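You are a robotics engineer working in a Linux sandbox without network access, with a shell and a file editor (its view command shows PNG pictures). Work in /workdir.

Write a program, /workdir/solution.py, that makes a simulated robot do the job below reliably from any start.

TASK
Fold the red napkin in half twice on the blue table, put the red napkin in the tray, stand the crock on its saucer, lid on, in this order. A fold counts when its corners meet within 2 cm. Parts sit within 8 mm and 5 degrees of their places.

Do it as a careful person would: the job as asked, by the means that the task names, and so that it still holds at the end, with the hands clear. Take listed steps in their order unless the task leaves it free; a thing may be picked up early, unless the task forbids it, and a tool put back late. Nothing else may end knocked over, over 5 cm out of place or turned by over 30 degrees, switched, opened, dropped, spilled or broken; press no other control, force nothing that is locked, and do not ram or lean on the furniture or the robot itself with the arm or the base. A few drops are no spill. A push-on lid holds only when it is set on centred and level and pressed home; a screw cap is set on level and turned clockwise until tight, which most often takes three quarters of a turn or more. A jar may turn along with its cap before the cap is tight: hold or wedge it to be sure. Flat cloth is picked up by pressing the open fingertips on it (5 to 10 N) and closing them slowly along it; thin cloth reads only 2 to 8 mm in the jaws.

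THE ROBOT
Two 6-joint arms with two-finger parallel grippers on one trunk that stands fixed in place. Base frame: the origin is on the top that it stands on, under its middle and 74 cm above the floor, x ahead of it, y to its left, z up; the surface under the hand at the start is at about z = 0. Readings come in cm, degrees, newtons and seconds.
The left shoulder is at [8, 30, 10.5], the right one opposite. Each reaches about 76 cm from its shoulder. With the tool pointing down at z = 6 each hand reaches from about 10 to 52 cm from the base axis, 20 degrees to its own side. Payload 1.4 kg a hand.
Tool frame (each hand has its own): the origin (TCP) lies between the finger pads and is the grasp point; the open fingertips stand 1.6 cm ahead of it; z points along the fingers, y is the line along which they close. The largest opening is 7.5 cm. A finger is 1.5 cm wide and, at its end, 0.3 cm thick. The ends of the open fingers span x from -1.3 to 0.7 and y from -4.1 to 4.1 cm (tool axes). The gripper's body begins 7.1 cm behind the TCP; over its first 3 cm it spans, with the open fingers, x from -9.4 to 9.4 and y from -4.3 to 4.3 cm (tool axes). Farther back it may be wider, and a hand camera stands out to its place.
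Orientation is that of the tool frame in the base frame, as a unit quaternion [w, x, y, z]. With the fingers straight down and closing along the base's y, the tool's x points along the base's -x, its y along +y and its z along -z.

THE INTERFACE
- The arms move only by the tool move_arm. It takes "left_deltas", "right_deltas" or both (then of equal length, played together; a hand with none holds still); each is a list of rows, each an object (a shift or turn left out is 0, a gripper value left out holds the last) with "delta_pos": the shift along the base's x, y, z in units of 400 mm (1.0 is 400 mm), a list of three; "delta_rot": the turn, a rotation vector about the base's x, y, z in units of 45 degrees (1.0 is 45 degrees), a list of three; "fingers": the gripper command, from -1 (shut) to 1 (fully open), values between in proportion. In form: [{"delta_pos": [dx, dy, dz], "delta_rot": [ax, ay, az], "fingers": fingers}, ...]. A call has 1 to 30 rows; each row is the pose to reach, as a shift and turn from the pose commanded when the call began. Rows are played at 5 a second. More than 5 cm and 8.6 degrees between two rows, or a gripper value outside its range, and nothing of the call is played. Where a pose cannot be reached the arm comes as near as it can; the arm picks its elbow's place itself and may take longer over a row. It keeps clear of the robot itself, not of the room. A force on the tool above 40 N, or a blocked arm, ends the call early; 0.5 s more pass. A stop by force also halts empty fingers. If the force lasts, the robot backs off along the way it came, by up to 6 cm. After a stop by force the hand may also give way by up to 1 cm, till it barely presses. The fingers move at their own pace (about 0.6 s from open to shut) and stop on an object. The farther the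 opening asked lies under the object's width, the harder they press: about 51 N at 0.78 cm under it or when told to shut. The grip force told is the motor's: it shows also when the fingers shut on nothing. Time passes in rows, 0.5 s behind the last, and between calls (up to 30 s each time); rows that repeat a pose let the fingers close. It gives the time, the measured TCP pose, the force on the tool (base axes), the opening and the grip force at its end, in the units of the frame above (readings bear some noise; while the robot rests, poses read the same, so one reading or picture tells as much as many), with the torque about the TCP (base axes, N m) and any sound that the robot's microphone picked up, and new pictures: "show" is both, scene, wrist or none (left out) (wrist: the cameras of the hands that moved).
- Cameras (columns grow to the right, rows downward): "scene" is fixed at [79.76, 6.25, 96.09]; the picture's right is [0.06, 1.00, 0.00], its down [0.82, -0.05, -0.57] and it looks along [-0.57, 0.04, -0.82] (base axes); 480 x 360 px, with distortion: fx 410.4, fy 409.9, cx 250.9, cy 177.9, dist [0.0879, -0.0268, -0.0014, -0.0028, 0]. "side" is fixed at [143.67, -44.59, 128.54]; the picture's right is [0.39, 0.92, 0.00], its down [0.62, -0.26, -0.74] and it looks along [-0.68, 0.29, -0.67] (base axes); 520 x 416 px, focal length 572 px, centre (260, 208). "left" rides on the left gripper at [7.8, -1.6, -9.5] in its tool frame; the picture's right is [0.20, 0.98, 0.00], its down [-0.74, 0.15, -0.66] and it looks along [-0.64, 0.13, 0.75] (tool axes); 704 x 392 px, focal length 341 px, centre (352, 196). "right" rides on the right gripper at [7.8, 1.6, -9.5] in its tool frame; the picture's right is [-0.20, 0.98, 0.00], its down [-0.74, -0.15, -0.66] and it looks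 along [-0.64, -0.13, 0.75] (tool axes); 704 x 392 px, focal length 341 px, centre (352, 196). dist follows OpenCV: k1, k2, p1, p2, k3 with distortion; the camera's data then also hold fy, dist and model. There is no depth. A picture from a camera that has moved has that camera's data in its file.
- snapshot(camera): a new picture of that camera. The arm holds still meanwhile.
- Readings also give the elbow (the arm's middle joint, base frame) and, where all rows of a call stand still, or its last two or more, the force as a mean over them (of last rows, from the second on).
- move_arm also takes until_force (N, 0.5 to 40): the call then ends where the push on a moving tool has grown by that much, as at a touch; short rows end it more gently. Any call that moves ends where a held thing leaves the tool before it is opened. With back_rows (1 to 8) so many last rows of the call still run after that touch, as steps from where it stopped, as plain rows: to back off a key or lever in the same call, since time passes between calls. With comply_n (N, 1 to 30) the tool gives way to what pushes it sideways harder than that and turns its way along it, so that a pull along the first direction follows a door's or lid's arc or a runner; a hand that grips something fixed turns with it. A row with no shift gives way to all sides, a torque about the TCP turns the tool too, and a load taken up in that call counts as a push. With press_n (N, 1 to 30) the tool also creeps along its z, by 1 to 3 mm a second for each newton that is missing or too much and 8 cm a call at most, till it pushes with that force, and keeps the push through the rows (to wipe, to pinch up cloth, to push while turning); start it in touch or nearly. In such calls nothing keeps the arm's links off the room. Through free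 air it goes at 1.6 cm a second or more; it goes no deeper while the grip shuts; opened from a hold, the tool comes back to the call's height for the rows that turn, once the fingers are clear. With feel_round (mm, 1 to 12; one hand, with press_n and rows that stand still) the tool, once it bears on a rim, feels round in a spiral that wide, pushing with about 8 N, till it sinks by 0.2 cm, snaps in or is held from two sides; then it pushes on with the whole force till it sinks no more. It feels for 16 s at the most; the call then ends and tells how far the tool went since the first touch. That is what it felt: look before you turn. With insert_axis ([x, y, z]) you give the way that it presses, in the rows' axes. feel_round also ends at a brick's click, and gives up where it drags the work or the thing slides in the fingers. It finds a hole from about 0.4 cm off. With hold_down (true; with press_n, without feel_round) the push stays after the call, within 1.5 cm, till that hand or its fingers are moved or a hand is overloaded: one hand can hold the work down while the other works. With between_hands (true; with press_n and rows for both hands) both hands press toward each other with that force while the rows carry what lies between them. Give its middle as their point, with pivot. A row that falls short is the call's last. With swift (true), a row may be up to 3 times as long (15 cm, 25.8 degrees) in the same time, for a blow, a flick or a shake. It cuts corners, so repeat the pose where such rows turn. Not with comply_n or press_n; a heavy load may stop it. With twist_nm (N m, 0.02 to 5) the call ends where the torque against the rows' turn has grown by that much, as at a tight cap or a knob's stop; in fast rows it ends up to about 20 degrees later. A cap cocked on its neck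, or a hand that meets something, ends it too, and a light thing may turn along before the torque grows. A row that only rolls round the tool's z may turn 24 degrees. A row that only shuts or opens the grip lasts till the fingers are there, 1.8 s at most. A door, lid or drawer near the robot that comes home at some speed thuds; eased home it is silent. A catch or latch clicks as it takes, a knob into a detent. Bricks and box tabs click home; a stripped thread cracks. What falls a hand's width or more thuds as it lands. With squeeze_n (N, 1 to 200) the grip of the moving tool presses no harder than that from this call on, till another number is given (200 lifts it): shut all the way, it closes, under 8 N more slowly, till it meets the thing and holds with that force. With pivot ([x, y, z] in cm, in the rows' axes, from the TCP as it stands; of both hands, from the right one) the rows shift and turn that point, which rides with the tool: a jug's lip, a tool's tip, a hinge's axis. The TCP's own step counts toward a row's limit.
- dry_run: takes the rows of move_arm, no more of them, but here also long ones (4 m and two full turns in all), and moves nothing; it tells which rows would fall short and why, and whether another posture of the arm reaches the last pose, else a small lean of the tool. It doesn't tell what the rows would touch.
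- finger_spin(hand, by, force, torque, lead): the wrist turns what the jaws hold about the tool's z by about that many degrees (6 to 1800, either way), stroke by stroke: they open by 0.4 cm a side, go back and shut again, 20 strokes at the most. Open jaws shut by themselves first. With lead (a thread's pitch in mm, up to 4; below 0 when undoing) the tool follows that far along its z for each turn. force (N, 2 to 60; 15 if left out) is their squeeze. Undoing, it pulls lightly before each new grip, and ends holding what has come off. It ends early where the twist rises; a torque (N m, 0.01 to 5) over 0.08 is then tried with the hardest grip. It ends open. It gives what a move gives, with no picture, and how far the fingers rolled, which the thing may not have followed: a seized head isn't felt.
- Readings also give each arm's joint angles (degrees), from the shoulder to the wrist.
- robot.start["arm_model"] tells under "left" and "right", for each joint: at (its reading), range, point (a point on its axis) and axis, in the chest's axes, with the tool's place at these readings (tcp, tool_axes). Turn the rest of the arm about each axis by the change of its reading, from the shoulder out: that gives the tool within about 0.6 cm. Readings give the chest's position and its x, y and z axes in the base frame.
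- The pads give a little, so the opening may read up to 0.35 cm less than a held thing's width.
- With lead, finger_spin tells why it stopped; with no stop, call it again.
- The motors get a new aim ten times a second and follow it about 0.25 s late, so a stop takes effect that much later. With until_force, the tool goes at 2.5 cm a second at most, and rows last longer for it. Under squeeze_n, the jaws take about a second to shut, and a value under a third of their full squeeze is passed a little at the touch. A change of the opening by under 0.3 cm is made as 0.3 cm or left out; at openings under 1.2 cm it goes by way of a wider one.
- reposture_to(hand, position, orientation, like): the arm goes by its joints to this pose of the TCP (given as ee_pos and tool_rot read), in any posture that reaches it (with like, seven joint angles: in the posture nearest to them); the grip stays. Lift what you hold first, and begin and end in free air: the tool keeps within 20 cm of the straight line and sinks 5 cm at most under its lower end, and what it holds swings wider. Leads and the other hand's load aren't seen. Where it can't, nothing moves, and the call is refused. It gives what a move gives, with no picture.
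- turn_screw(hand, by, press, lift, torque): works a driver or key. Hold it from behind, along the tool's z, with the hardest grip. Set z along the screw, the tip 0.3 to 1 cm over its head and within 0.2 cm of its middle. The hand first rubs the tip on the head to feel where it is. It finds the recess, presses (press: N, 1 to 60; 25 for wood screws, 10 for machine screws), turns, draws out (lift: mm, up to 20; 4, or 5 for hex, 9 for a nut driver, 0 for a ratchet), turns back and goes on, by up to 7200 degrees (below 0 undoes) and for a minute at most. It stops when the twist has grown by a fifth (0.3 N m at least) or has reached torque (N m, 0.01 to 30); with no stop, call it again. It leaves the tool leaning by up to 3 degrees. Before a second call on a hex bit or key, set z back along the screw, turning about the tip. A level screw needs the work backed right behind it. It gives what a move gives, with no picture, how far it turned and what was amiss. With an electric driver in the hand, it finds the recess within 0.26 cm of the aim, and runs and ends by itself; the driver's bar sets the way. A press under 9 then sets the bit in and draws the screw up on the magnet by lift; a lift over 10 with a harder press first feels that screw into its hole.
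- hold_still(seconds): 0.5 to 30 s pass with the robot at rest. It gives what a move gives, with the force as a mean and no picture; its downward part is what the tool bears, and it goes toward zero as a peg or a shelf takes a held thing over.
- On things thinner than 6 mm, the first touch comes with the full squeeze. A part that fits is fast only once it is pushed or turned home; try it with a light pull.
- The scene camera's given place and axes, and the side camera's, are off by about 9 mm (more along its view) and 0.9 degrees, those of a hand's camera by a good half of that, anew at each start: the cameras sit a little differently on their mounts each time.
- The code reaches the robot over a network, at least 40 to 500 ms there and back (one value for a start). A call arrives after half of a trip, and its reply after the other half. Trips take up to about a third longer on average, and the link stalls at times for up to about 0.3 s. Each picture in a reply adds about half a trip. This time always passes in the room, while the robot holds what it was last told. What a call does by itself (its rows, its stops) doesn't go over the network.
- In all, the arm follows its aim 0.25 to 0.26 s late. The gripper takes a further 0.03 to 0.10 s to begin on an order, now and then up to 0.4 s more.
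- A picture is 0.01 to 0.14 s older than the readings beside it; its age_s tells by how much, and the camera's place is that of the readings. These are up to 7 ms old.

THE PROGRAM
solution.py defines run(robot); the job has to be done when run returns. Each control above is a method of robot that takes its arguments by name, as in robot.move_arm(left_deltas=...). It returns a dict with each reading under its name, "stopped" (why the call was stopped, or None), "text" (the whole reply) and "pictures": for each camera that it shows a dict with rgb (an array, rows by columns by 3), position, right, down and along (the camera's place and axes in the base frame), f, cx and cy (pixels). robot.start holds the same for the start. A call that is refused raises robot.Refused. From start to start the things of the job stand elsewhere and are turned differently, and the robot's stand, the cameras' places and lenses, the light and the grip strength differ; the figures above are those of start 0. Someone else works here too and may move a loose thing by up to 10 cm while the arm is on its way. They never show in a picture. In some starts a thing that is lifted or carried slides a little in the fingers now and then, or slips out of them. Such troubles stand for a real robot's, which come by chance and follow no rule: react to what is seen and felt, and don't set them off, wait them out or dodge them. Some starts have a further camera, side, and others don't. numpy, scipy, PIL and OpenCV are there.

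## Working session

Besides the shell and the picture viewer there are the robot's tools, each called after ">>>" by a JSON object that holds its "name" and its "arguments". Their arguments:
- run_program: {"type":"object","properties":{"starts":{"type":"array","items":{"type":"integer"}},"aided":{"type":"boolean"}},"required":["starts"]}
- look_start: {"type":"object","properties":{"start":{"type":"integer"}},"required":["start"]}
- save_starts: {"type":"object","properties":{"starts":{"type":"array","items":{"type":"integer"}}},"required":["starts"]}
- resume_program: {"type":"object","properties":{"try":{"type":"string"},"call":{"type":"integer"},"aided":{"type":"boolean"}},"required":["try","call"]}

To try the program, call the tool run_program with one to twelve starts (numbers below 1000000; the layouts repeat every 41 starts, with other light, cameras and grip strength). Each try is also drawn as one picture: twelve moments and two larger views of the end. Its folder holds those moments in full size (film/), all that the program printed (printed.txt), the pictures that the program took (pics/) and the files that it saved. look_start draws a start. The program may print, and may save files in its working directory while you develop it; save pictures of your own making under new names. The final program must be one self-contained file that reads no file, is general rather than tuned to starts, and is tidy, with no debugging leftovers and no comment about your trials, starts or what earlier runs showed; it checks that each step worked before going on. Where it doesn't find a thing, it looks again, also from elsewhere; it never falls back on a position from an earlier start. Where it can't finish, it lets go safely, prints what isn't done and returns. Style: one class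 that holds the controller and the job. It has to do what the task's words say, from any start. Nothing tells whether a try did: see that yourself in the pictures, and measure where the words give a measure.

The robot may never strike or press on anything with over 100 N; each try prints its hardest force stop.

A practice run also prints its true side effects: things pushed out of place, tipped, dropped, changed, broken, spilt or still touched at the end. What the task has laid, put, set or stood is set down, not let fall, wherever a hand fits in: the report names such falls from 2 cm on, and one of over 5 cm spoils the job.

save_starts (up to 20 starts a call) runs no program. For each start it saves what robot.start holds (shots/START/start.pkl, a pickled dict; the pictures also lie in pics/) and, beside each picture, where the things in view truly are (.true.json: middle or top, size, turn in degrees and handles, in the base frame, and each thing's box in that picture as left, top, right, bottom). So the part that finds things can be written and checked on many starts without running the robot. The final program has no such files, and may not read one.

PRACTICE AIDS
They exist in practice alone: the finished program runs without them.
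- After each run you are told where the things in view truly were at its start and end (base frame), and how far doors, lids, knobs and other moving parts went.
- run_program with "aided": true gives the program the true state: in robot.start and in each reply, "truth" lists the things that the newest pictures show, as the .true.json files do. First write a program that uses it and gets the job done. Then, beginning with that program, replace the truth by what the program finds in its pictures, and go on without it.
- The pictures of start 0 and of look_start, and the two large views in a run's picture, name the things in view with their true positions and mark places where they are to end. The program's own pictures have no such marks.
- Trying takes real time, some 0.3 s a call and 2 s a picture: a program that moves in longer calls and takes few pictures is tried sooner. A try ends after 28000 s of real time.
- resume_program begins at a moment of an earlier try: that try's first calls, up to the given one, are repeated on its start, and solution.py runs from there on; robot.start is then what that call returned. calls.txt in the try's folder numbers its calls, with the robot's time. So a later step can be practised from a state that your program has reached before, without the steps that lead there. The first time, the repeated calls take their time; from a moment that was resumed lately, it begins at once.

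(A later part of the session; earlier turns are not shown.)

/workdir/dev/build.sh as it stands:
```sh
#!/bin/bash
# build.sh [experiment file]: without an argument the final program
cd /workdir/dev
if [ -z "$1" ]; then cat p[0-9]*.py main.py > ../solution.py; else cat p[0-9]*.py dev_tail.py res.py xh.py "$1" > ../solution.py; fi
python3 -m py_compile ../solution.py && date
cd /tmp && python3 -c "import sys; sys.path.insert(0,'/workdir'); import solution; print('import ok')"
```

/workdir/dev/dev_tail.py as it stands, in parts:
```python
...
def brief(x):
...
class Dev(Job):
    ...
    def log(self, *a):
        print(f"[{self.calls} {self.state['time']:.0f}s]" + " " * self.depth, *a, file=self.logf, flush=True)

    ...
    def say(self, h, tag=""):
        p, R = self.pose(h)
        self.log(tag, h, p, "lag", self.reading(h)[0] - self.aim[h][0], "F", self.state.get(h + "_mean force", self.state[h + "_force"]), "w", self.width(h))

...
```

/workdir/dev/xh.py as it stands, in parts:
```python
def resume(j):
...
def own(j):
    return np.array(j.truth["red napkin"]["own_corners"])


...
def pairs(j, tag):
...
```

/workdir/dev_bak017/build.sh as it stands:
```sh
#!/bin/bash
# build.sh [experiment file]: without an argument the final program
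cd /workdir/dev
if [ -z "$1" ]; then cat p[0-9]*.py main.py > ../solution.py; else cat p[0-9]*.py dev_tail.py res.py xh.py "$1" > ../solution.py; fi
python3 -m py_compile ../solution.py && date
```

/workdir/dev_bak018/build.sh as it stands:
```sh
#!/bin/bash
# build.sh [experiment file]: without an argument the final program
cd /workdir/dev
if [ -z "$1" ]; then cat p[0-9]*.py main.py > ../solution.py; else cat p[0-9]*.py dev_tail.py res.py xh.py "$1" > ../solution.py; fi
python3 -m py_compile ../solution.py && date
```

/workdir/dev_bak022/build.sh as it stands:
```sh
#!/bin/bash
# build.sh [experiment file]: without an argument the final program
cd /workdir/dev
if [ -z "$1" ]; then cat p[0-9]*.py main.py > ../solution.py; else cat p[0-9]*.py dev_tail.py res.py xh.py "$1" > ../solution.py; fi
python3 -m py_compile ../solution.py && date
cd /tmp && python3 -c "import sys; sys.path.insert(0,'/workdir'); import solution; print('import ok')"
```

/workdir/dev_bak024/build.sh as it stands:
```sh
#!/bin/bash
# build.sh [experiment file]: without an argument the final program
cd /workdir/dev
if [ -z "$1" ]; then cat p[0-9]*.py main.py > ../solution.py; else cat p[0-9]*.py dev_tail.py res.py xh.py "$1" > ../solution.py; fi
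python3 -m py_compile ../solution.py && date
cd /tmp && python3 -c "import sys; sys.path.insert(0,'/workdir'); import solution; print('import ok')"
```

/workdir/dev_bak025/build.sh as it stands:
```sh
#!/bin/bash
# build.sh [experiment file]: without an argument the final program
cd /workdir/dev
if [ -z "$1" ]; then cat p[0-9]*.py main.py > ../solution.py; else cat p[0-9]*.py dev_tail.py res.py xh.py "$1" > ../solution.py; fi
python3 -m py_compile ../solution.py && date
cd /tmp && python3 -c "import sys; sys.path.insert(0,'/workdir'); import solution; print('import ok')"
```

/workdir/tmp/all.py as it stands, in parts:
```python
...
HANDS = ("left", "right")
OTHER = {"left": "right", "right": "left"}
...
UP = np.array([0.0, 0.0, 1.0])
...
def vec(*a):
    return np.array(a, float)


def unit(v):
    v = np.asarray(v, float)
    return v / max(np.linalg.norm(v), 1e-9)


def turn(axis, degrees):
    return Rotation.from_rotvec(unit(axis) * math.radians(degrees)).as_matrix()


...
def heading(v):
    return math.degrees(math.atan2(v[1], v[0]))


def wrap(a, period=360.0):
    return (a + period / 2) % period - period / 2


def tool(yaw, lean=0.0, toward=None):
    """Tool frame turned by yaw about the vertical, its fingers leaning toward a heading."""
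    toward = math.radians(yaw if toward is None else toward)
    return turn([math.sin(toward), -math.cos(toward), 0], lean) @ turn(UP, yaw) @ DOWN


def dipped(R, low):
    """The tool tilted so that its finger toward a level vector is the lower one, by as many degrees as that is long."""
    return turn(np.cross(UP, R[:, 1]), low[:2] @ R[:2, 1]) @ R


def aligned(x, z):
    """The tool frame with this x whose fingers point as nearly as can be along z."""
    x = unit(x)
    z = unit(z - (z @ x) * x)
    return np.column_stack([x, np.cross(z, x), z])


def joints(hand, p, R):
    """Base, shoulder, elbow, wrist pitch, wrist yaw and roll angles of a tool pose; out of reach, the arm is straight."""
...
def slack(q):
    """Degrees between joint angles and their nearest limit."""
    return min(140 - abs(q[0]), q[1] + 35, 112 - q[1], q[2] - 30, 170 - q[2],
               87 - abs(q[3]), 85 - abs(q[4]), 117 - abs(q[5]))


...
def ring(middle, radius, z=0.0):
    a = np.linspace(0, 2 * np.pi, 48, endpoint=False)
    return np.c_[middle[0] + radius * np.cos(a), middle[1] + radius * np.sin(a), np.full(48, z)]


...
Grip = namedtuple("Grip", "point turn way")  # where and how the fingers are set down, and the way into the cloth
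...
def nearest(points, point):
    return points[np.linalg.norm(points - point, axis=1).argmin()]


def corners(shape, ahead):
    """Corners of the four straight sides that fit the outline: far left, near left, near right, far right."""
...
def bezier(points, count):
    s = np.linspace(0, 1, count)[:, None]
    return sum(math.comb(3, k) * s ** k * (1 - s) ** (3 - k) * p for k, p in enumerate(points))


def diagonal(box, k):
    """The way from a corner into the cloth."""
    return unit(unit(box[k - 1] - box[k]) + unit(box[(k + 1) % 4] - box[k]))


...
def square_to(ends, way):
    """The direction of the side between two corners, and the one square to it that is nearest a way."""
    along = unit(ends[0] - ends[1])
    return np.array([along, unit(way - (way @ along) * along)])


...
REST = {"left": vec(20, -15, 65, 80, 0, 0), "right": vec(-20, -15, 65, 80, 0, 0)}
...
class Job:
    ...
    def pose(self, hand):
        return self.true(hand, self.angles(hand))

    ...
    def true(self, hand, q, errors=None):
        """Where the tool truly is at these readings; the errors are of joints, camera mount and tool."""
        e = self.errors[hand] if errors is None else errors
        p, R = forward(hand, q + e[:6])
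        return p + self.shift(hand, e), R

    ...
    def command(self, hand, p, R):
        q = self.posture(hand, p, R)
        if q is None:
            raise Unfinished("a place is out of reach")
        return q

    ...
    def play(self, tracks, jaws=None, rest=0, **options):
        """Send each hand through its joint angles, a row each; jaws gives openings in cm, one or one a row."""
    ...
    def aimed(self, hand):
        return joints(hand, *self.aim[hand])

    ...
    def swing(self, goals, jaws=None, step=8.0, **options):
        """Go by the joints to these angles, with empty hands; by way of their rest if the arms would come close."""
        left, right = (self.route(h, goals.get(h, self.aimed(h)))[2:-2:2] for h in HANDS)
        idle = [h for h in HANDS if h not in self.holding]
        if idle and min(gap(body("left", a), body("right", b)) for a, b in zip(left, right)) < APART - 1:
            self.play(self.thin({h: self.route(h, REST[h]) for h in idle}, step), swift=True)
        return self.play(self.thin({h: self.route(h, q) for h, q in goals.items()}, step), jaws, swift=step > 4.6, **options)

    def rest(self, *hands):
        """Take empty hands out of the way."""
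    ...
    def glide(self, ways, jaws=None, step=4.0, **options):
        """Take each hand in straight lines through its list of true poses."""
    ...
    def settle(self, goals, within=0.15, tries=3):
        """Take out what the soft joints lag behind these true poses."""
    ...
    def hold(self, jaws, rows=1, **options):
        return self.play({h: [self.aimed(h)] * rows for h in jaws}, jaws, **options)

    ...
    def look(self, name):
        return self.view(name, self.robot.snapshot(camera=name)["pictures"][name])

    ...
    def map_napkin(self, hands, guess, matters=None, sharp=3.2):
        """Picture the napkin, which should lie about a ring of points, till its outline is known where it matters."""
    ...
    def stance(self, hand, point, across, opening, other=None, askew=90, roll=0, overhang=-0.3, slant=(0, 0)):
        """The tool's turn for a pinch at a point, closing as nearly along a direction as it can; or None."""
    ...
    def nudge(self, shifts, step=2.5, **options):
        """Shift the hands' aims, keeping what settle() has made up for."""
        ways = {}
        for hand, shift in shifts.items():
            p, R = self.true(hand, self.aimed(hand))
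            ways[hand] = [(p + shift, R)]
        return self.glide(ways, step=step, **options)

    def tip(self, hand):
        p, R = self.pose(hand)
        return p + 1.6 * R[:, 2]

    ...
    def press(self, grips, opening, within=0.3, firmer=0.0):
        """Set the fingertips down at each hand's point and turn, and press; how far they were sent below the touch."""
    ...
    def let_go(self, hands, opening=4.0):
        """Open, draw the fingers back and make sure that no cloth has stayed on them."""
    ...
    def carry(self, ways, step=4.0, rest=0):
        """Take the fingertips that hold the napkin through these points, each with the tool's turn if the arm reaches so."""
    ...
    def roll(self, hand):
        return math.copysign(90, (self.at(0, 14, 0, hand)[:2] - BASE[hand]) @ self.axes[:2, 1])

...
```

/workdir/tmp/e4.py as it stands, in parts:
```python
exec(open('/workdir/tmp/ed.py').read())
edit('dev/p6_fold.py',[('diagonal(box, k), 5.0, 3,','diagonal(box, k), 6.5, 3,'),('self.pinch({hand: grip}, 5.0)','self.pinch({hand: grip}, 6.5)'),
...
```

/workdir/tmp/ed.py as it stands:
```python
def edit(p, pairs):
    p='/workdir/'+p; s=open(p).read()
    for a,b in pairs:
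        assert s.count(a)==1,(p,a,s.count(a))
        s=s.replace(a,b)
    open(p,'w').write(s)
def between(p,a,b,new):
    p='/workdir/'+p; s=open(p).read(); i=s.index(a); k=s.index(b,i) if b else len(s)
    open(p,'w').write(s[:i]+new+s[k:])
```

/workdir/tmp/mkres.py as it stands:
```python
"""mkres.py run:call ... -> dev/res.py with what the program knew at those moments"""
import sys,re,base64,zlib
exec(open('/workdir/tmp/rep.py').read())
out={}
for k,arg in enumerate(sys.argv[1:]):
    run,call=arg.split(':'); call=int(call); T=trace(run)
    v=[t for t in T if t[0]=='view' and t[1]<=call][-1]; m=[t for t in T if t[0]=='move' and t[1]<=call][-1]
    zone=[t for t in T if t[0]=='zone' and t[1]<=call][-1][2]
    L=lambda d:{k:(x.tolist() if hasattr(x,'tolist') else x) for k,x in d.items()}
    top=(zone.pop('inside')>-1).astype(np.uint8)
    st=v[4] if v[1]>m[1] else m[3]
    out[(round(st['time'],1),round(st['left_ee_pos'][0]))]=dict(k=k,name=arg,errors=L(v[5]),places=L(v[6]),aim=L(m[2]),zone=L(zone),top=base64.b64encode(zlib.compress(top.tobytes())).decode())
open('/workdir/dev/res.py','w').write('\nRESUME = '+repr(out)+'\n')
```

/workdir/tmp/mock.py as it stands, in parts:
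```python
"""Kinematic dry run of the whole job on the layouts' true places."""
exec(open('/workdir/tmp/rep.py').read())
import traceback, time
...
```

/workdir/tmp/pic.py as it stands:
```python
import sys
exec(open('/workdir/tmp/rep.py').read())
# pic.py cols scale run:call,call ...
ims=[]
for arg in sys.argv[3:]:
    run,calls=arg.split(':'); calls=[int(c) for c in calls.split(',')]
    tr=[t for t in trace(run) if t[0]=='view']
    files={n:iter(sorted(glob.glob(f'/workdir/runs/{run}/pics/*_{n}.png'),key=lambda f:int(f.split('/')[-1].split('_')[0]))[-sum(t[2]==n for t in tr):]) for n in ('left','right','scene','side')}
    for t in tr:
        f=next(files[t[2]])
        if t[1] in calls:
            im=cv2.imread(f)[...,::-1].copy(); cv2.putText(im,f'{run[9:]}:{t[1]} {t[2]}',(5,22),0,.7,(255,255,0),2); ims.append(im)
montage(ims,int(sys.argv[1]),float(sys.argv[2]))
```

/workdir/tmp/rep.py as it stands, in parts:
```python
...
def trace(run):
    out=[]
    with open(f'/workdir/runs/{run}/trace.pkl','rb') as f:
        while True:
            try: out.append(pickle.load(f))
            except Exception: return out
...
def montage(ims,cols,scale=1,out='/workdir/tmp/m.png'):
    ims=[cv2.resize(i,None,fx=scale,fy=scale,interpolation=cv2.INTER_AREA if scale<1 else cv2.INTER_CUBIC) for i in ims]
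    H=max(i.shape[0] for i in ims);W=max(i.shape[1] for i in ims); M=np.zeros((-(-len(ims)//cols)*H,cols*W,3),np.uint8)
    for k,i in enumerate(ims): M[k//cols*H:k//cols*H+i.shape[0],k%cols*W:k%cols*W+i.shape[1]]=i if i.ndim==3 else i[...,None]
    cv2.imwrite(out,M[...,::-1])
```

```bash
cd /workdir && cat > dev/x18.py <<'EOF'


def scooping(j, hand, way, lean, points):
    z = math.sin(math.radians(lean)) * vec(*way, 0) - math.cos(math.radians(lean)) * UP
    best = None
    for side in (1, -1):
        R = aligned(side * np.cross(UP, vec(*way, 0)), z)
        m = min(slack(joints(hand, p - 1.6 * z, R)) for p in points)
        if best is None or m > best[0]:
            best = m, R
    return best


def experiment(j):
    resume(j)
    C = own(j) if j.truth.get("red napkin") else None
    j.look("scene")
    C = own(j)
    shape = j.map_napkin(HANDS, ring(j.places["napkin"], 10, 1.0), sharp=6.0)
    box = corners(shape, j.axes[:, 0])
    box = np.roll(box, -np.linalg.norm(box - C[:, :2].mean(0), axis=1).argmin(), 0)
    if (box[3] - box[0])[1] < (box[1] - box[0])[1]:
        box = box[[0, 3, 2, 1]]
    j.log("box", brief(box))

    def note(tag, *cams):
        for c in cams or ("scene",):
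            j.look(c)
        pairs(j, tag)
    note("before")
    hand = "left"
    inner = square_to(box[2:], box[0] - box[3])[1] if KIND == "edge" else diagonal(box, 2)
    edge = box[2] + ALONG * unit(box[3] - box[2]) if KIND == "edge" else nearest(shape.rim, box[2])
    m, R = scooping(j, hand, inner, LEAN, [vec(*edge, 1)])
    j.log("slack", m, "edge", edge, "inner", inner)
    up = R[:, 1] * np.sign(R[2, 1])
    at = lambda s, z: (vec(*(edge + s * inner), z) + (OPEN / 2 + 0.3) * up - 1.6 * R[:, 2], R)
    j.rest(*HANDS)
    if HOLD:
        point = edge + HOLD * inner
        S = j.stance("right", point, np.cross(UP, vec(*inner, 0))[:2], 3.0, j.command(hand, *at(PUSH, 0)), slant=-30 * inner)
        j.log("hold", S)
        held = j.press({"right": Grip(point, S, inner)}, 3.0)["right"]
    j.swing({hand: j.command(hand, *at(-2.5, 8))}, {hand: OPEN})
    j.glide({hand: [at(-2.5, 1.5)]}, step=3.0)
    j.settle({hand: at(-2.5, 1.5)}, 0.2, tries=2)
    j.nudge({hand: -(1.5 + DEPTH) * UP}, step=0.8)
    j.say(hand, "down")
    note("down", hand)
    j.nudge({hand: vec(*((2.5 + PUSH) * inner), 0)}, step=0.8)
    j.say(hand, "pushed")
    j.log("lower tip", j.tip(hand) - (OPEN / 2 + 0.3) * up)
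    note("pushed", hand, "scene")
    j.holding.add(hand)
    p, Q = j.true(hand, j.aimed(hand))
    widths = [2.4, 1.3, 0, 0]
    j.play({hand: [j.command(hand, p - STAY * (OPEN - w) * up, Q) for w in widths]}, {hand: widths})
    j.say(hand, "shut")
    note("shut", hand)
    if HOLD:
        j.nudge({"right": (7 + held) * UP})
        j.rest("right")
    j.nudge({hand: vec(*(0.7 * inner), 2.5)})
    note("lifted", hand)
    tray, spot = j.places["tray"], j.tip(hand)[:2]
    lead = np.linalg.norm(spot - box.mean(0))
    way = max((turn(UP, tray[2] + 90 * k + 45 * (KIND != "edge"))[:2, 0] for k in range(4)), key=lambda w: w @ (unit(tray[:2] - spot) - 0.5 * inner))
    end = tray[:2] + (lead + 0.3) * way
    far = np.linalg.norm(end - spot)
    curve = bezier([spot, spot - far / 4 * inner, end - far / 2.5 * way, end], 9)
    left = np.r_[np.cumsum(np.linalg.norm(np.diff(curve, axis=0), axis=1)[::-1])[::-1], 0]
    stops = []
    for k in range(1, 9):
        spin = turn(UP, wrap(heading(way) - heading(-inner)) * min(1, k / 6))
        stops.append((vec(*curve[k], min(HIGH, 2.4 + left[k] / 3)), spin @ turn(np.cross(UP, vec(*inner, 0)), (LEAN - 35) * k / 8) @ R))
    j.carry({hand: stops[:5]}, step=2.0)
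    note("halfway", hand, "scene")
    j.carry({hand: stops[5:]}, step=2.0)
    j.say(hand, "end")
    j.log("z", j.pose(hand)[1][:, 2])
    note("held", hand)
    j.let_go([hand], 2.0)
    j.map_napkin([hand], ring(tray, 10, 1.6), sharp=6.0)
    note("tray")
    print(open("log.txt").read().count("!"), "notes")
    print("".join(l for l in open("log.txt") if " P " in l or "shut" in l or "lower" in l or "slack" in l))


KIND, ALONG, LEAN, OPEN, DEPTH, PUSH, HOLD, STAY, HIGH = "edge", 7.5, 50, 3.6, 0.5, 2.5, 0, 0.25, 5.0
EOF
timeout 200 python3 tmp/mkres.py 026_start1804:206 026_start1806:231 026_start1807:207 026_start1813:221 026_start1826:231 026_start1834:245 && dev/build.sh x18.py; sed -n '205,208p' runs/026_start1804/calls.txt | cut -c1-150; grep -n "206" runs/026_start1804/calls.txt | cut -c1-120
```

```text
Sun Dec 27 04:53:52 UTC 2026
import ok
205 278.3 s move_arm
206 278.4 s snapshot
207 280.9 s move_arm
208 283.4 s move_arm
145:145 206.1 s move_arm
146:146 206.2 s snapshot
206:206 278.4 s snapshot
```

>>> {"name": "resume_program", "arguments": {"try": "026_start1804", "call": 206, "aided": true}}

```text
start 1804: the program ran to its end; ended at 305 s after 24 calls; force stops 1, the hardest at 40 N; side effects: none; picture: runs/027_start1804/film.png
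truly, at the start (base frame, cm): red napkin middle [37.9, 9.1, 2.0], its own corners [[44.2, 6.7, 0.1], [40.2, 15.4, 0.1], [29.0, 13.9, 0.2], [40.5, 4.3, 2.8]], 18% lying open; blue table top [19.5, 10.0, 0.0], turned 90.0 degrees; tray tray top [38.0, 45.0, 0.6], turned 90.0 degrees; saucer middle [38.6, -16.1, 0.8], turned 8.0 degrees; soup crock middle [27.6, -35.5, 3.3], turned 54.0 degrees; crock lid middle [14.9, -9.9, 2.0], turned -35.0 degrees; tray middle [38.0, 45.0, 1.1], turned 90.0 degrees
truly, at the end (base frame, cm): red napkin middle [34.8, 2.6, 0.4], its own corners [[42.4, -3.8, 0.8], [44.0, -2.8, 0.1], [44.2, -2.2, 0.2], [43.9, -2.7, 0.2]], 27% lying open; blue table top [19.5, 10.0, 0.0], turned 90.0 degrees; tray tray top [38.0, 45.0, 0.6], turned 90.0 degrees; saucer middle [38.6, -16.1, 0.8], turned 8.0 degrees; soup crock middle [27.6, -35.5, 3.3], turned 54.0 degrees; crock lid middle [14.9, -9.9, 2.0], turned -35.0 degrees; tray middle [38.0, 45.0, 1.1], turned 90.0 degrees
EXC
```

```bash
cd /workdir; cat runs/027_start1804/log.txt | cut -c1-260; rm -f tmp/m.png; timeout 100 python3 tmp/pic.py 2 1 027_start1804:$(seq -s, 1 30)
```

```text
[0 278s] resume 026_start1804:206 0
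[5 280s]    ! move_arm ['right hand out of reach, approached as far as the arm can: row 4 (row 4: joint 6 at its end (1 is at the shoulder); short by 3.6 cm and 15.0 degrees)']
[8 287s] map area 263 box [[40.7, 13.0], [25.0, 8.8], [28.1, -6.5], [44.4, -3.3]] sides [16.26 15.64 16.66 16.66] blunt [0.55 0.61 0.63 1.03] ragged 0.62
[8 287s]    nap  [[42.4, -3.8, 0.8], [44.0, -2.8, 0.1], [44.2, -2.2, 0.2], [43.9, -2.7, 0.2]] 0.27 2.2 sides 2.0 0.6 | 0.6 2.0 diag 2.5 0.2
[8 287s] box [[44.4, -3.3], [28.1, -6.5], [25.0, 8.8], [40.7, 13.0]]
[9 287s] P before (2.0, 2.5) [0.  0.  0.8] [1.6 1.  0.1] [1.8 1.6 0.2] [1.5 1.1 0.2] top 2.2
[9 287s] slack 30.89933927845641 edge [32.24 10.73] inner [ 0.26 -0.97]
[15 296s] down left [31.68 12.82  2.59] lag [0.39 0.09 0.76] F [-3.5, 1.6, 5.6] w 3.59
[16 296s] P down (2.0, 2.5) [0.  0.  0.8] [1.6 1.  0.1] [1.8 1.6 0.2] [1.5 1.1 0.2] top 2.2
[17 296s]    ! move_arm ['stopped in row 5 (left hand): the force on the tool passed its limit at 40 N (the readings are from after the stop); the commanded pose is now the measured one']
[17 298s] pushed left [32.13 11.2   2.61] lag [0. 0. 0.] F [-2.1, -0.9, -0.3] w 3.59
[17 298s] lower tip [32.14 11.29  0.02]
[19 298s] P pushed (2.0, 2.5) [0.  0.  0.8] [1.6 1.  0.1] [1.8 1.6 0.3] [1.5 1.1 0.2] top 2.2
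[20 300s] shut left [32.23 11.64  2.18] lag [ 0.24 -0.12  0.26] F [-0.4, -0.1, 2.6] w 0.0
[21 300s] P shut (2.0, 2.5) [0.  0.  0.8] [1.6 1.  0.1] [1.8 1.6 0.2] [1.5 1.1 0.2] top 2.2
[23 301s] P lifted (2.0, 2.5) [0.  0.  0.8] [1.6 1.  0.1] [1.8 1.6 0.2] [1.5 1.1 0.2] top 2.2
[24 305s] Traceback (most recent call last):
  File "solution.py", line 1952, in run
    experiment(job)
    ~~~~~~~~~~^^^^^
  File "solution.py", line 2077, in experiment
    j.carry({hand: stops[:5]}, step=2.0)
    ~~~~~~~^^^^^^^^^^^^^^^^^^^^^^^^^^^^^
  File "solution.py", line 1166, in carry
    raise Unfinished("the napkin slipped out of the fingers")
<run_path>.Unfinished: the napkin slipped out of the fingers

[24 305s] real 45
```

View /workdir/tmp/m.png

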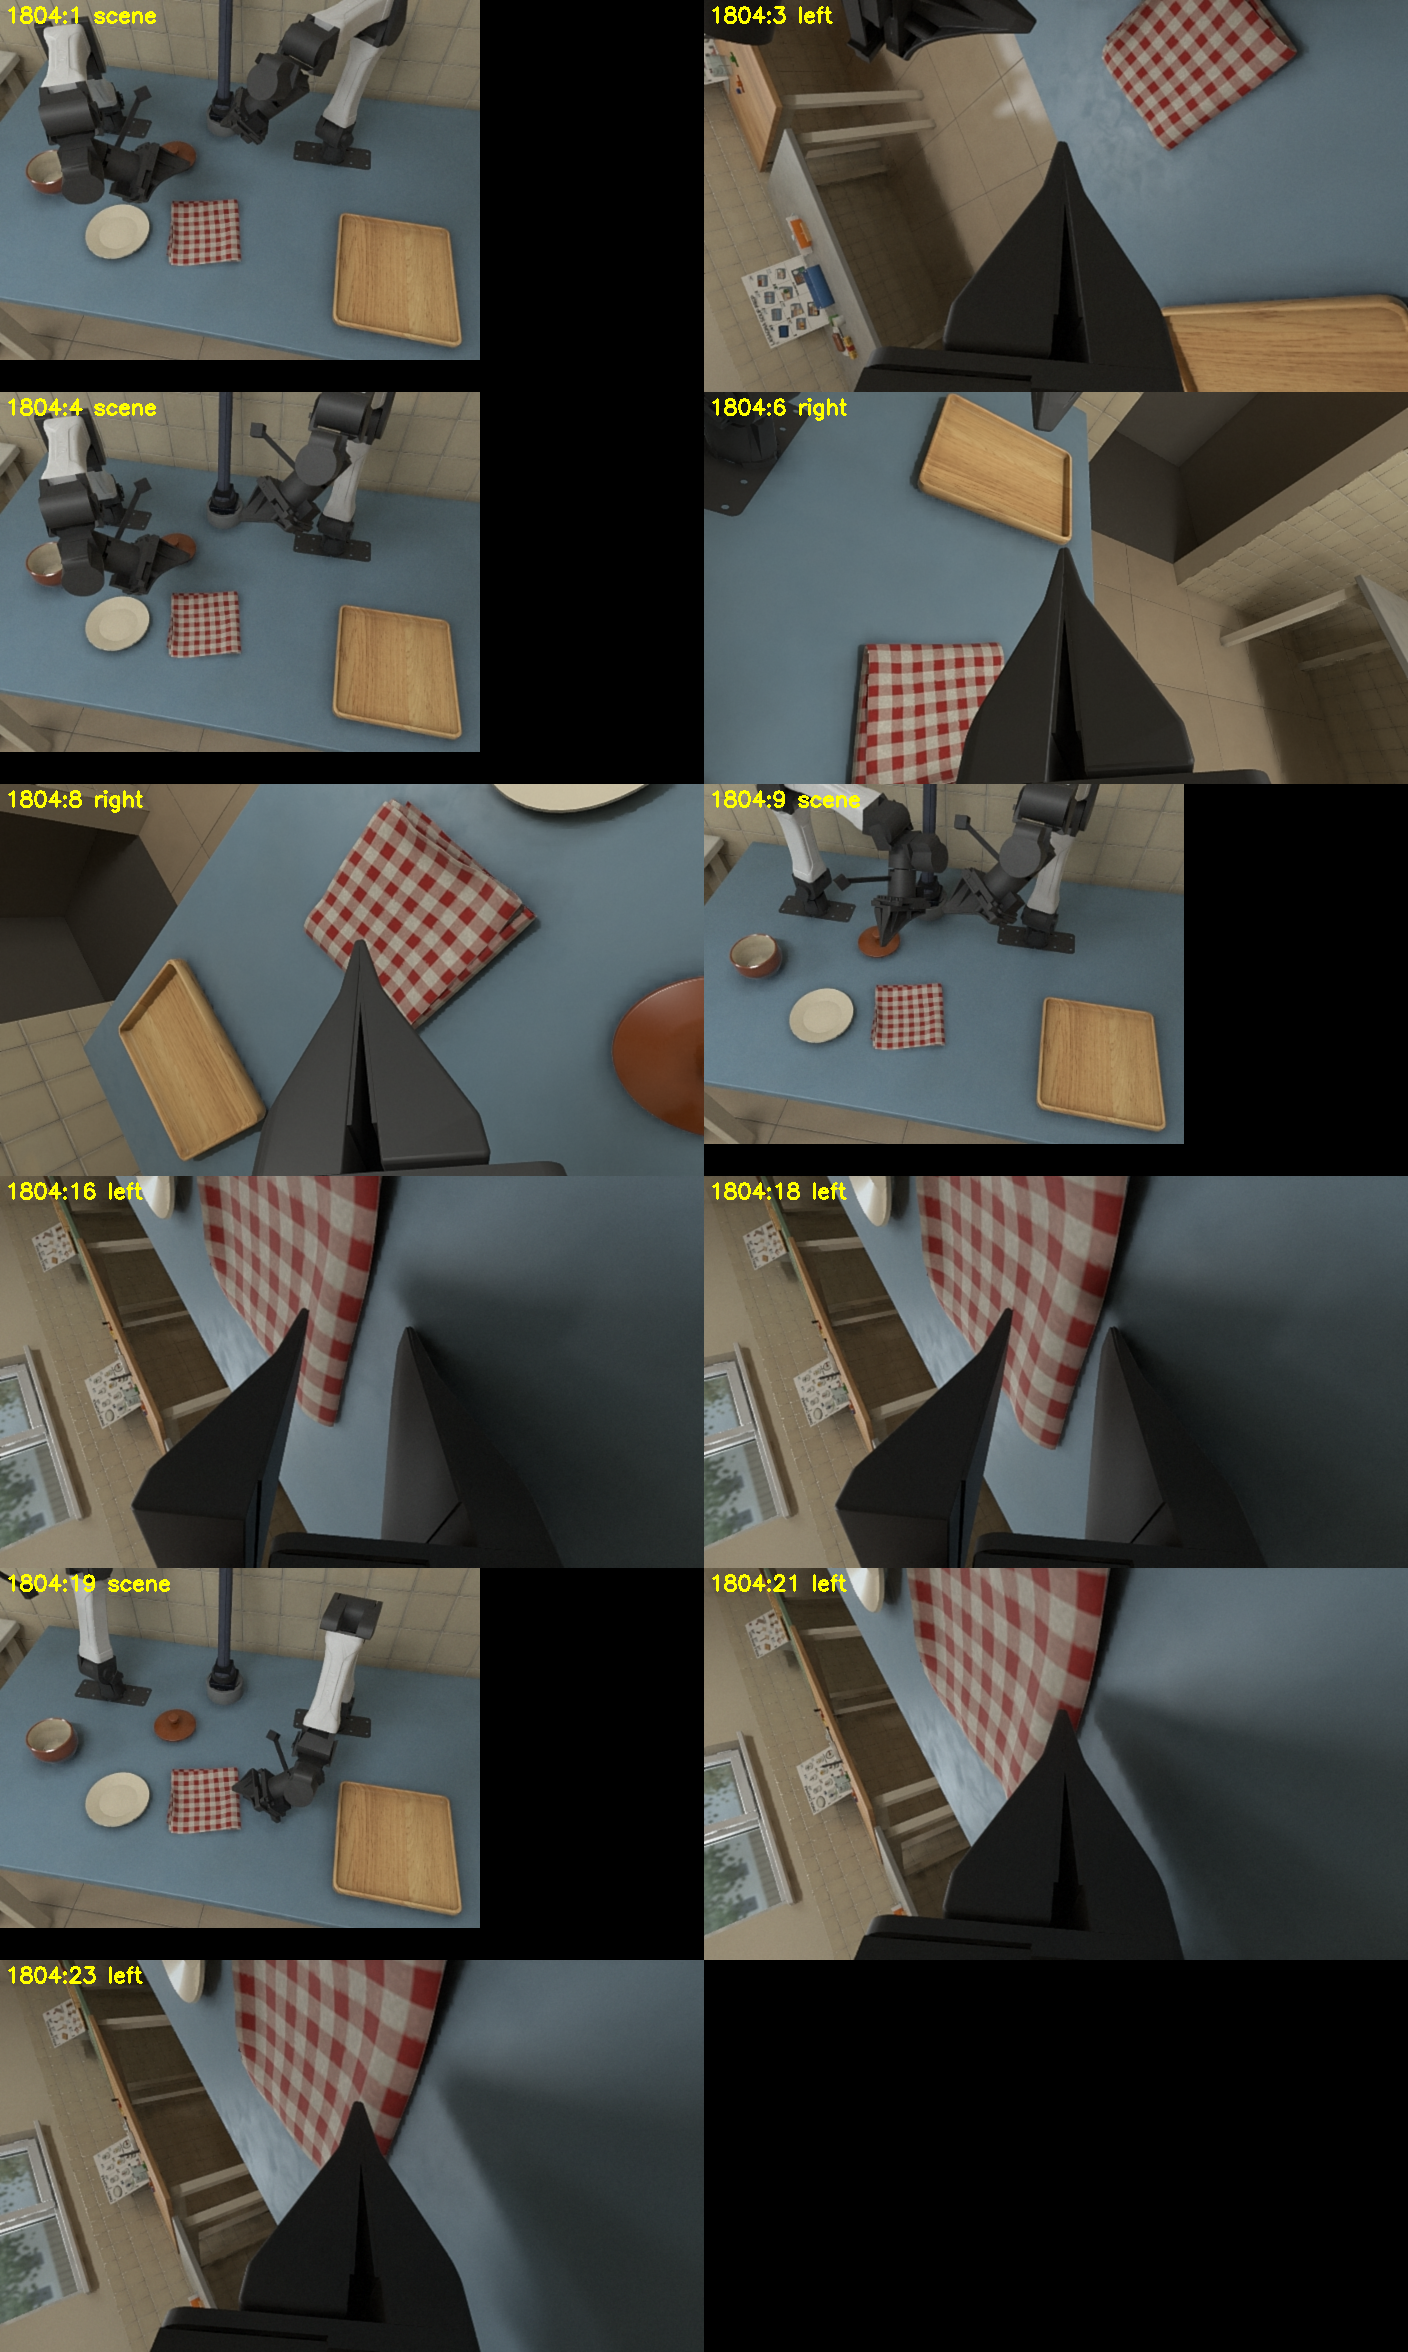

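```bash
cd /workdir && python3 - <<'EOF'
exec(open('tmp/ed.py').read())
s=open('dev/x18.py').read()
a=s.index('    j.swing({hand: j.command(hand, *at(-2.5, 8))}'); b=s.index('    j.holding.add(hand)')
s=s[:a]+'''    low = lambda: j.tip(hand) - (OPEN / 2 + 0.3) * j.pose(hand)[1][:, 1] * np.sign(R[2, 1])
    j.swing({hand: j.command(hand, *at(-4.5, 8))}, {hand: OPEN})
    j.glide({hand: [at(-4.5, 1.5)]}, step=3.0)
    j.settle({hand: at(-4.5, 1.5)}, 0.2, tries=2)
    for s, z in ((-3, 0.7), (-1.7, HOVER), (-0.5, HOVER), (PUSH / 2, HOVER), (PUSH, HOVER)):
        j.nudge({hand: vec(*(edge + s * inner), z) - low()}, step=0.8, until_force=15)
        j.log("lower tip", s, round((low()[:2] - edge) @ inner, 2), low(), j.state[hand + "_force"])
    note("pushed", hand)
'''+s[b:]
s=s.replace('DEPTH, PUSH','HOVER, PUSH').replace('3.6, 0.5, 2.5, 0, 0.25','3.6, 0.2, 2.0, 0, 0.25')
s=s.replace('''    shape = j.map_napkin(HANDS, ring(j.places["napkin"], 10, 1.0), sharp=6.0)''','''    shape = j.map_napkin(HANDS, ring(j.places["napkin"], 10, 1.0), sharp=4.0)''')
s=s.replace('''def experiment(j):''','''def experiment(j):
    try:
        trial(j)
    finally:
        print("".join(l[:150].rstrip() + "\\n" for l in open("log.txt") if " P " in l or "] shut" in l or "lower" in l or "slack" in l or "!" in l))


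def trial(j):''')
a=s.index('    print(open("log.txt").read().count'); b=s.index('\n\nKIND, ALONG')
s=s[:a]+s[b:]
open('dev/x18.py','w').write(s)
EOF
dev/build.sh x18.py
```

```text
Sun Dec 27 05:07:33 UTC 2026
import ok
```

>>> {"name": "resume_program", "arguments": {"try": "026_start1804", "call": 206, "aided": true}}

```text
start 1804: the program ran to its end; ended at 308 s after 25 calls; force stops 0; side effects: none; picture: runs/028_start1804/film.png
truly, at the start (base frame, cm): red napkin middle [37.9, 9.1, 2.0], its own corners [[44.2, 6.7, 0.1], [40.2, 15.4, 0.1], [29.0, 13.9, 0.2], [40.5, 4.3, 2.8]], 18% lying open; blue table top [19.5, 10.0, 0.0], turned 90.0 degrees; tray tray top [38.0, 45.0, 0.6], turned 90.0 degrees; saucer middle [38.6, -16.1, 0.8], turned 8.0 degrees; soup crock middle [27.6, -35.5, 3.3], turned 54.0 degrees; crock lid middle [14.9, -9.9, 2.0], turned -35.0 degrees; tray middle [38.0, 45.0, 1.1], turned 90.0 degrees
truly, at the end (base frame, cm): red napkin middle [35.1, 1.5, 0.4], its own corners [[43.0, -4.5, 0.8], [44.5, -3.5, 0.1], [44.7, -2.8, 0.3], [44.4, -3.4, 0.2]], 27% lying open; blue table top [19.5, 10.0, 0.0], turned 90.0 degrees; tray tray top [38.0, 45.0, 0.6], turned 90.0 degrees; saucer middle [38.6, -16.1, 0.8], turned 8.0 degrees; soup crock middle [27.6, -35.5, 3.3], turned 54.0 degrees; crock lid middle [14.9, -9.9, 2.0], turned -35.0 degrees; tray middle [38.0, 45.0, 1.1], turned 90.0 degrees
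[5 280s]    ! move_arm ['right hand out of reach, approached as far as the arm can: row 4 (row 4: joint 6 at its end (1 is at the shoulder); short by
[9 287s] P before (2.0, 2.5) [0.  0.  0.8] [1.6 1.  0.1] [1.8 1.6 0.2] [1.5 1.1 0.2] top 2.2
[9 287s] slack 32.76486376342578 edge [32.24 10.56] inner [ 0.22 -0.98]
[15 297s] lower tip -3 -2.63 [31.53 13.1   1.03] [0.6, 1.4, 1.2]
[16 298s] lower tip -1.7 -1.77 [31.84 12.29  0.25] [0.6, 2.3, 4.4]
[17 299s] lower tip -0.5 -0.44 [32.1  10.98  0.09] [1.8, 2.4, 2.3]
[18 301s] lower tip 1.0 0.84 [32.19  9.69  0.05] [-0.6, 2.0, 2.2]
[19 302s] lower tip 2.0 1.93 [32.36  8.61  0.06] [-3.8, 1.6, 1.1]
[20 302s] P pushed (1.9, 2.5) [0.  0.  0.8] [1.5 1.  0.1] [1.7 1.7 0.3] [1.4 1.1 0.2] top 2.2
[21 304s] shut left [32.75  8.91  2.21] lag [ 0.05 -0.16  0.4 ] F [-0.9, 0.0, 1.8] w 0.0
[22 304s] P shut (1.9, 2.4) [0.  0.  0.8] [1.5 1.  0.1] [1.7 1.6 0.3] [1.4 1.1 0.2] top 2.2
[24 305s] P lifted (1.9, 2.5) [0.  0.  0.8] [1.5 1.  0.1] [1.7 1.7 0.3] [1.4 1.1 0.2] top 2.2

EXC
```

```bash
cd /workdir && sed -i 's/3.6, 0.2, 2.0, 0, 0.25/3.6, 0.25, 3.0, 10.5, 0.25/' dev/x18.py && dev/build.sh x18.py
```

```text
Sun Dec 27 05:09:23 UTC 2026
import ok
```

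>>> {"name": "resume_program", "arguments": {"try": "026_start1804", "call": 206, "aided": true}}

```text
start 1804: the program ran to its end; ended at 291 s after 11 calls; force stops 0; side effects: none; picture: runs/029_start1804/film.png
truly, at the start (base frame, cm): red napkin middle [37.9, 9.1, 2.0], its own corners [[44.2, 6.7, 0.1], [40.2, 15.4, 0.1], [29.0, 13.9, 0.2], [40.5, 4.3, 2.8]], 18% lying open; blue table top [19.5, 10.0, 0.0], turned 90.0 degrees; tray tray top [38.0, 45.0, 0.6], turned 90.0 degrees; saucer middle [38.6, -16.1, 0.8], turned 8.0 degrees; soup crock middle [27.6, -35.5, 3.3], turned 54.0 degrees; crock lid middle [14.9, -9.9, 2.0], turned -35.0 degrees; tray middle [38.0, 45.0, 1.1], turned 90.0 degrees
truly, at the end (base frame, cm): red napkin middle [34.8, 2.6, 0.4], its own corners [[42.4, -3.8, 0.8], [44.0, -2.8, 0.1], [44.2, -2.2, 0.2], [43.9, -2.7, 0.2]], 27% lying open; blue table top [19.5, 10.0, 0.0], turned 90.0 degrees; tray tray top [38.0, 45.0, 0.6], turned 90.0 degrees; saucer middle [38.6, -16.1, 0.8], turned 8.0 degrees; soup crock middle [27.6, -35.5, 3.3], turned 54.0 degrees; crock lid middle [14.9, -9.9, 2.0], turned -35.0 degrees; tray middle [38.0, 45.0, 1.1], turned 90.0 degrees
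[5 280s]    ! move_arm ['right hand out of reach, approached as far as the arm can: row 4 (row 4: joint 6 at its end (1 is at the shoulder); short by
[9 287s] P before (2.0, 2.5) [0.  0.  0.8] [1.6 1.  0.1] [1.8 1.6 0.2] [1.5 1.1 0.2] top 2.2
[9 287s] slack 30.38637620845995 edge [32.1 10.7] inner [ 0.26 -0.97]

EXC
```

```bash
cd /workdir; rm -f tmp/m.png; timeout 100 python3 tmp/pic.py 3 0.8 028_start1804:20,22 029_start1804:$(seq -s, 10 50)
```

```text
(no output)
```

View /workdir/tmp/m.png

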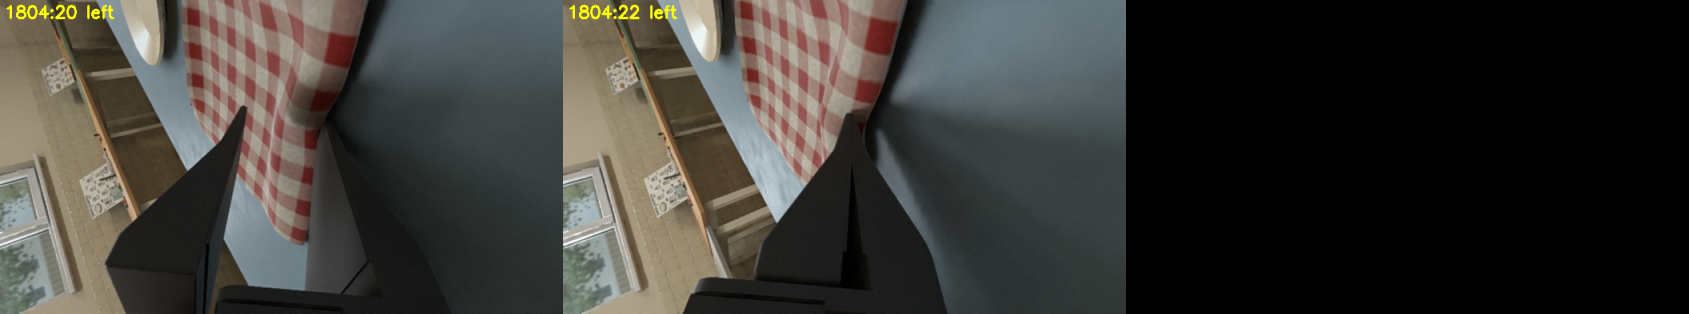

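```bash
cd /workdir && cat > dev/x19.py <<'EOF'


def experiment(j):
    try:
        trial(j)
    finally:
        print("".join(l[:150].rstrip() + "\n" for l in open("log.txt") if " P " in l or "] shut" in l or "!" in l and "joint 6" not in l or "variant" in l))


def gather(j, hand, edge, way, opening, inside, thick):
    point = edge + (inside - opening / 2) * way
    R = j.stance(hand, point, way, opening, other=REST[OTHER[hand]], askew=20)
    tilt = lambda w: math.degrees(math.asin(thick / w))
    grip = Grip(point, dipped(R, -tilt(opening) * way), way)
    depth = j.press({hand: grip}, opening, within=0.2)[hand]
    j.holding.add(hand)
    j.look(hand)
    p, R = j.true(hand, j.aimed(hand))
    side = np.sign(R[:2, 1] @ way)
    inner = p + 1.6 * R[:, 2] + side * opening / 2 * R[:, 1]
    widths, track = np.r_[np.linspace(opening, 2.6, math.ceil((opening - 2.6) / 0.9) + 1)[1:], 1.9, 1.3, 0, 0, 0], []
    for w in widths:
        Q = dipped(R, (tilt(opening) - tilt(max(w, LEAST))) * way)
        track.append(j.command(hand, inner - 1.6 * Q[:, 2] - side * w / 2 * Q[:, 1], Q))
    j.play({hand: track[:-4]}, {hand: widths[:-4]})
    j.look(hand)
    j.play({hand: track[-4:]}, {hand: widths[-4:]})
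    j.say(hand, "shut")
    j.nudge({hand: vec(*way, 2.5 + depth)})


def trial(j):
    resume(j)
    j.log("variant", KIND, ALONG, OPEN, INSIDE, THICK, LEAST, HIGH, LEAN)
    j.look("scene")
    C = own(j)
    shape = j.map_napkin(HANDS, ring(j.places["napkin"], 10, 1.0), sharp=4.0)
    box = corners(shape, j.axes[:, 0])
    box = np.roll(box, -np.linalg.norm(box - C[:, :2].mean(0), axis=1).argmin(), 0)
    if (box[3] - box[0])[1] < (box[1] - box[0])[1]:
        box = box[[0, 3, 2, 1]]
    j.log("box", brief(box))

    def note(tag, *cams):
        for c in cams or ("scene",):
            j.look(c)
        pairs(j, tag)
    pairs(j, "before")
    hand = "left"
    inner = square_to(box[2:], box[0] - box[3])[1] if KIND == "edge" else diagonal(box, 2)
    edge = box[2] + ALONG * unit(box[3] - box[2]) if KIND == "edge" else nearest(shape.rim, box[2])
    j.rest("right")
    gather(j, hand, edge, inner, OPEN, INSIDE, THICK)
    note("lifted", hand)
    tray, spot, R = j.places["tray"], j.tip(hand)[:2], j.pose(hand)[1]
    lead = np.linalg.norm(spot - box.mean(0))
    way = max((turn(UP, tray[2] + 90 * k + 45 * (KIND != "edge"))[:2, 0] for k in range(4)), key=lambda w: w @ (unit(tray[:2] - spot) - 0.5 * inner))
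    end = tray[:2] + (lead + 2.5) * way
    far = np.linalg.norm(end - spot)
    curve = bezier([spot, spot - far / 4 * inner, end - far / 2.5 * way, end], 9)
    left = np.r_[np.cumsum(np.linalg.norm(np.diff(curve, axis=0), axis=1)[::-1])[::-1], 0]
    stops = []
    for k in range(1, 9):
        ahead = unit(curve[min(k + 1, 8)] - curve[k - 1]) if k < 8 else way
        upright = tool(heading(R[:, 1]) - 90 + wrap(heading(way) - heading(-inner)) * min(1, k / 6))
        stops.append((vec(*curve[k], min(HIGH, 2.6 + left[k] / 3)), turn(np.cross(UP, vec(*ahead, 0)), LEAN) @ upright))
    j.carry({hand: stops}, step=2.0)
    note("held", hand)
    j.let_go([hand], 3.0)
    shape = j.map_napkin([hand], ring(tray, 10, 1.6), sharp=4.0)
    pairs(j, "tray")


KIND, ALONG, OPEN, INSIDE, THICK, LEAST, HIGH, LEAN = "edge", 7.5, 7.5, 6.0, 0.5, 1.3, 5.0, 30
EOF
dev/build.sh x19.py
```

```text
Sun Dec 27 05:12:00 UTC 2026
import ok
```

>>> {"name": "resume_program", "arguments": {"try": "026_start1804", "call": 206, "aided": true}}

```text
start 1804: the program ran to its end; ended at 300 s after 18 calls; force stops 0; side effects: tray napkin is still touched; picture: runs/030_start1804/film.png
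truly, at the start (base frame, cm): red napkin middle [37.9, 9.1, 2.0], its own corners [[44.2, 6.7, 0.1], [40.2, 15.4, 0.1], [29.0, 13.9, 0.2], [40.5, 4.3, 2.8]], 18% lying open; blue table top [19.5, 10.0, 0.0], turned 90.0 degrees; tray tray top [38.0, 45.0, 0.6], turned 90.0 degrees; saucer middle [38.6, -16.1, 0.8], turned 8.0 degrees; soup crock middle [27.6, -35.5, 3.3], turned 54.0 degrees; crock lid middle [14.9, -9.9, 2.0], turned -35.0 degrees; tray middle [38.0, 45.0, 1.1], turned 90.0 degrees
truly, at the end (base frame, cm): red napkin middle [34.4, 3.5, 0.4], its own corners [[42.1, -3.0, 0.8], [43.7, -2.0, 0.1], [43.9, -0.3, 0.2], [43.5, -1.6, 0.2]], 27% lying open; blue table top [19.5, 10.0, 0.0], turned 90.0 degrees; tray tray top [38.0, 45.0, 0.6], turned 90.0 degrees; saucer middle [38.6, -16.1, 0.8], turned 8.0 degrees; soup crock middle [27.6, -35.5, 3.3], turned 54.0 degrees; crock lid middle [14.9, -9.9, 2.0], turned -35.0 degrees; tray middle [38.0, 45.0, 1.1], turned 90.0 degrees
[0 278s] variant edge 7.5 7.5 6.0 0.5 1.3 5.0 30
[8 287s] P before (2.0, 2.5) [0.  0.  0.8] [1.6 1.  0.1] [1.8 1.6 0.2] [1.5 1.1 0.2] top 2.2
[16 296s]    ! move_arm ['stopped in row 7 (left hand): the held thing left the tool; the commanded pose is now the measured one']

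EXC
```

```bash
cd /workdir && cat > tmp/last.sh <<'EOF'
#!/bin/bash
# last.sh N COLS SCALE [from]: hand pictures of the newest N runs
cd /workdir; rm -f tmp/m.png
timeout 100 python3 - "$@" <<'PY'
import sys
exec(open('/workdir/tmp/rep.py').read())
ims=[]
for d in sorted(glob.glob('/workdir/runs/*'))[-int(sys.argv[1]):]:
    run=d.split('/')[-1]; tr=[t for t in trace(run) if t[0]=='view']
    files={n:iter(sorted(glob.glob(f'{d}/pics/*_{n}.png'),key=lambda f:int(f.split('/')[-1].split('_')[0]))[-sum(t[2]==n for t in tr):]) for n in ('left','right','scene','side')}
    for t in tr:
        f=next(files[t[2]])
        if t[1]>=int(sys.argv[4]) and t[2] in HANDS:
            im=cv2.imread(f)[:330,100:600,::-1].copy(); cv2.putText(im,f'{run[:3]}:{t[1]}',(5,22),0,.7,(255,255,0),2); ims.append(im)
montage(ims,int(sys.argv[2]),float(sys.argv[3]))
PY
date
EOF
chmod +x tmp/last.sh; tmp/last.sh 1 3 0.9 9
```

```text
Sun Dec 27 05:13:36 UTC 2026
```

View /workdir/tmp/m.png

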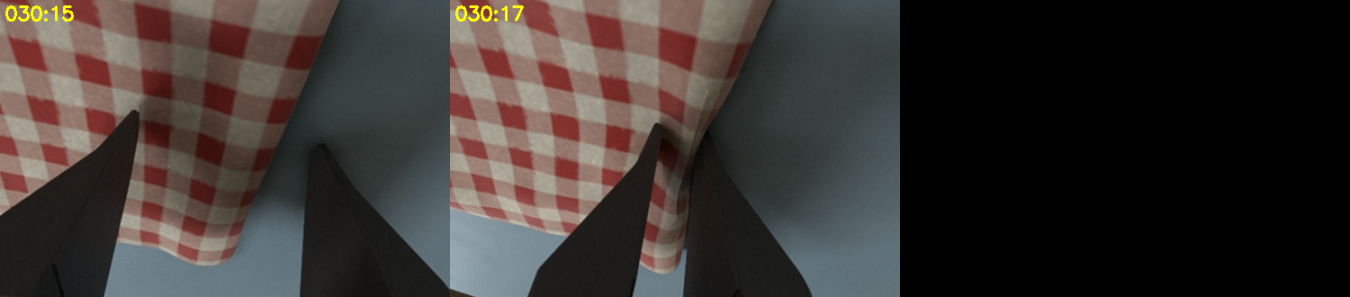

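```bash
cd /workdir && python3 - <<'EOF'
s=open('dev/x19.py').read()
a=s.index('    j.play({hand: track[:-4]}'); b=s.index('    j.say(hand, "shut")')
s=s[:a]+'''    if not j.play({hand: track}, {hand: widths}):
        j.hold({hand: 0})
'''+s[b:]
s=s.replace('inner - 1.6 * Q[:, 2] - side * w / 2 * Q[:, 1], Q))','inner + (SHARE - 0.5) * (opening - w) * vec(*way, 0) - 1.6 * Q[:, 2] - side * w / 2 * Q[:, 1], Q))')
s=s.replace('THICK, LEAST, HIGH, LEAN)','THICK, LEAST, SHARE, HIGH, LEAN)')
s=s.replace('j.nudge({hand: vec(*way, 2.5 + depth)})','j.nudge({hand: vec(*(2 * SHARE * way), 2.5 + depth)})')
s=s[:s.index('KIND, ALONG, OPEN, INSIDE, THICK, LEAST, HIGH, LEAN =')]
open('dev/x19.py','w').write(s)
EOF
cat > tmp/v.sh <<'EOF'
#!/bin/bash
cd /workdir; cp dev/$1 dev/xv.py; echo "$2" >> dev/xv.py; dev/build.sh xv.py
EOF
chmod +x tmp/v.sh; tmp/v.sh x19.py 'KIND, ALONG, OPEN, INSIDE, THICK, LEAST, SHARE, HIGH, LEAN = "corner", 7.5, 5.5, 4.2, 0.45, 5.5, 0.5, 5.0, 30'
```

```text
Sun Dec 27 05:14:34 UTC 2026
import ok
```

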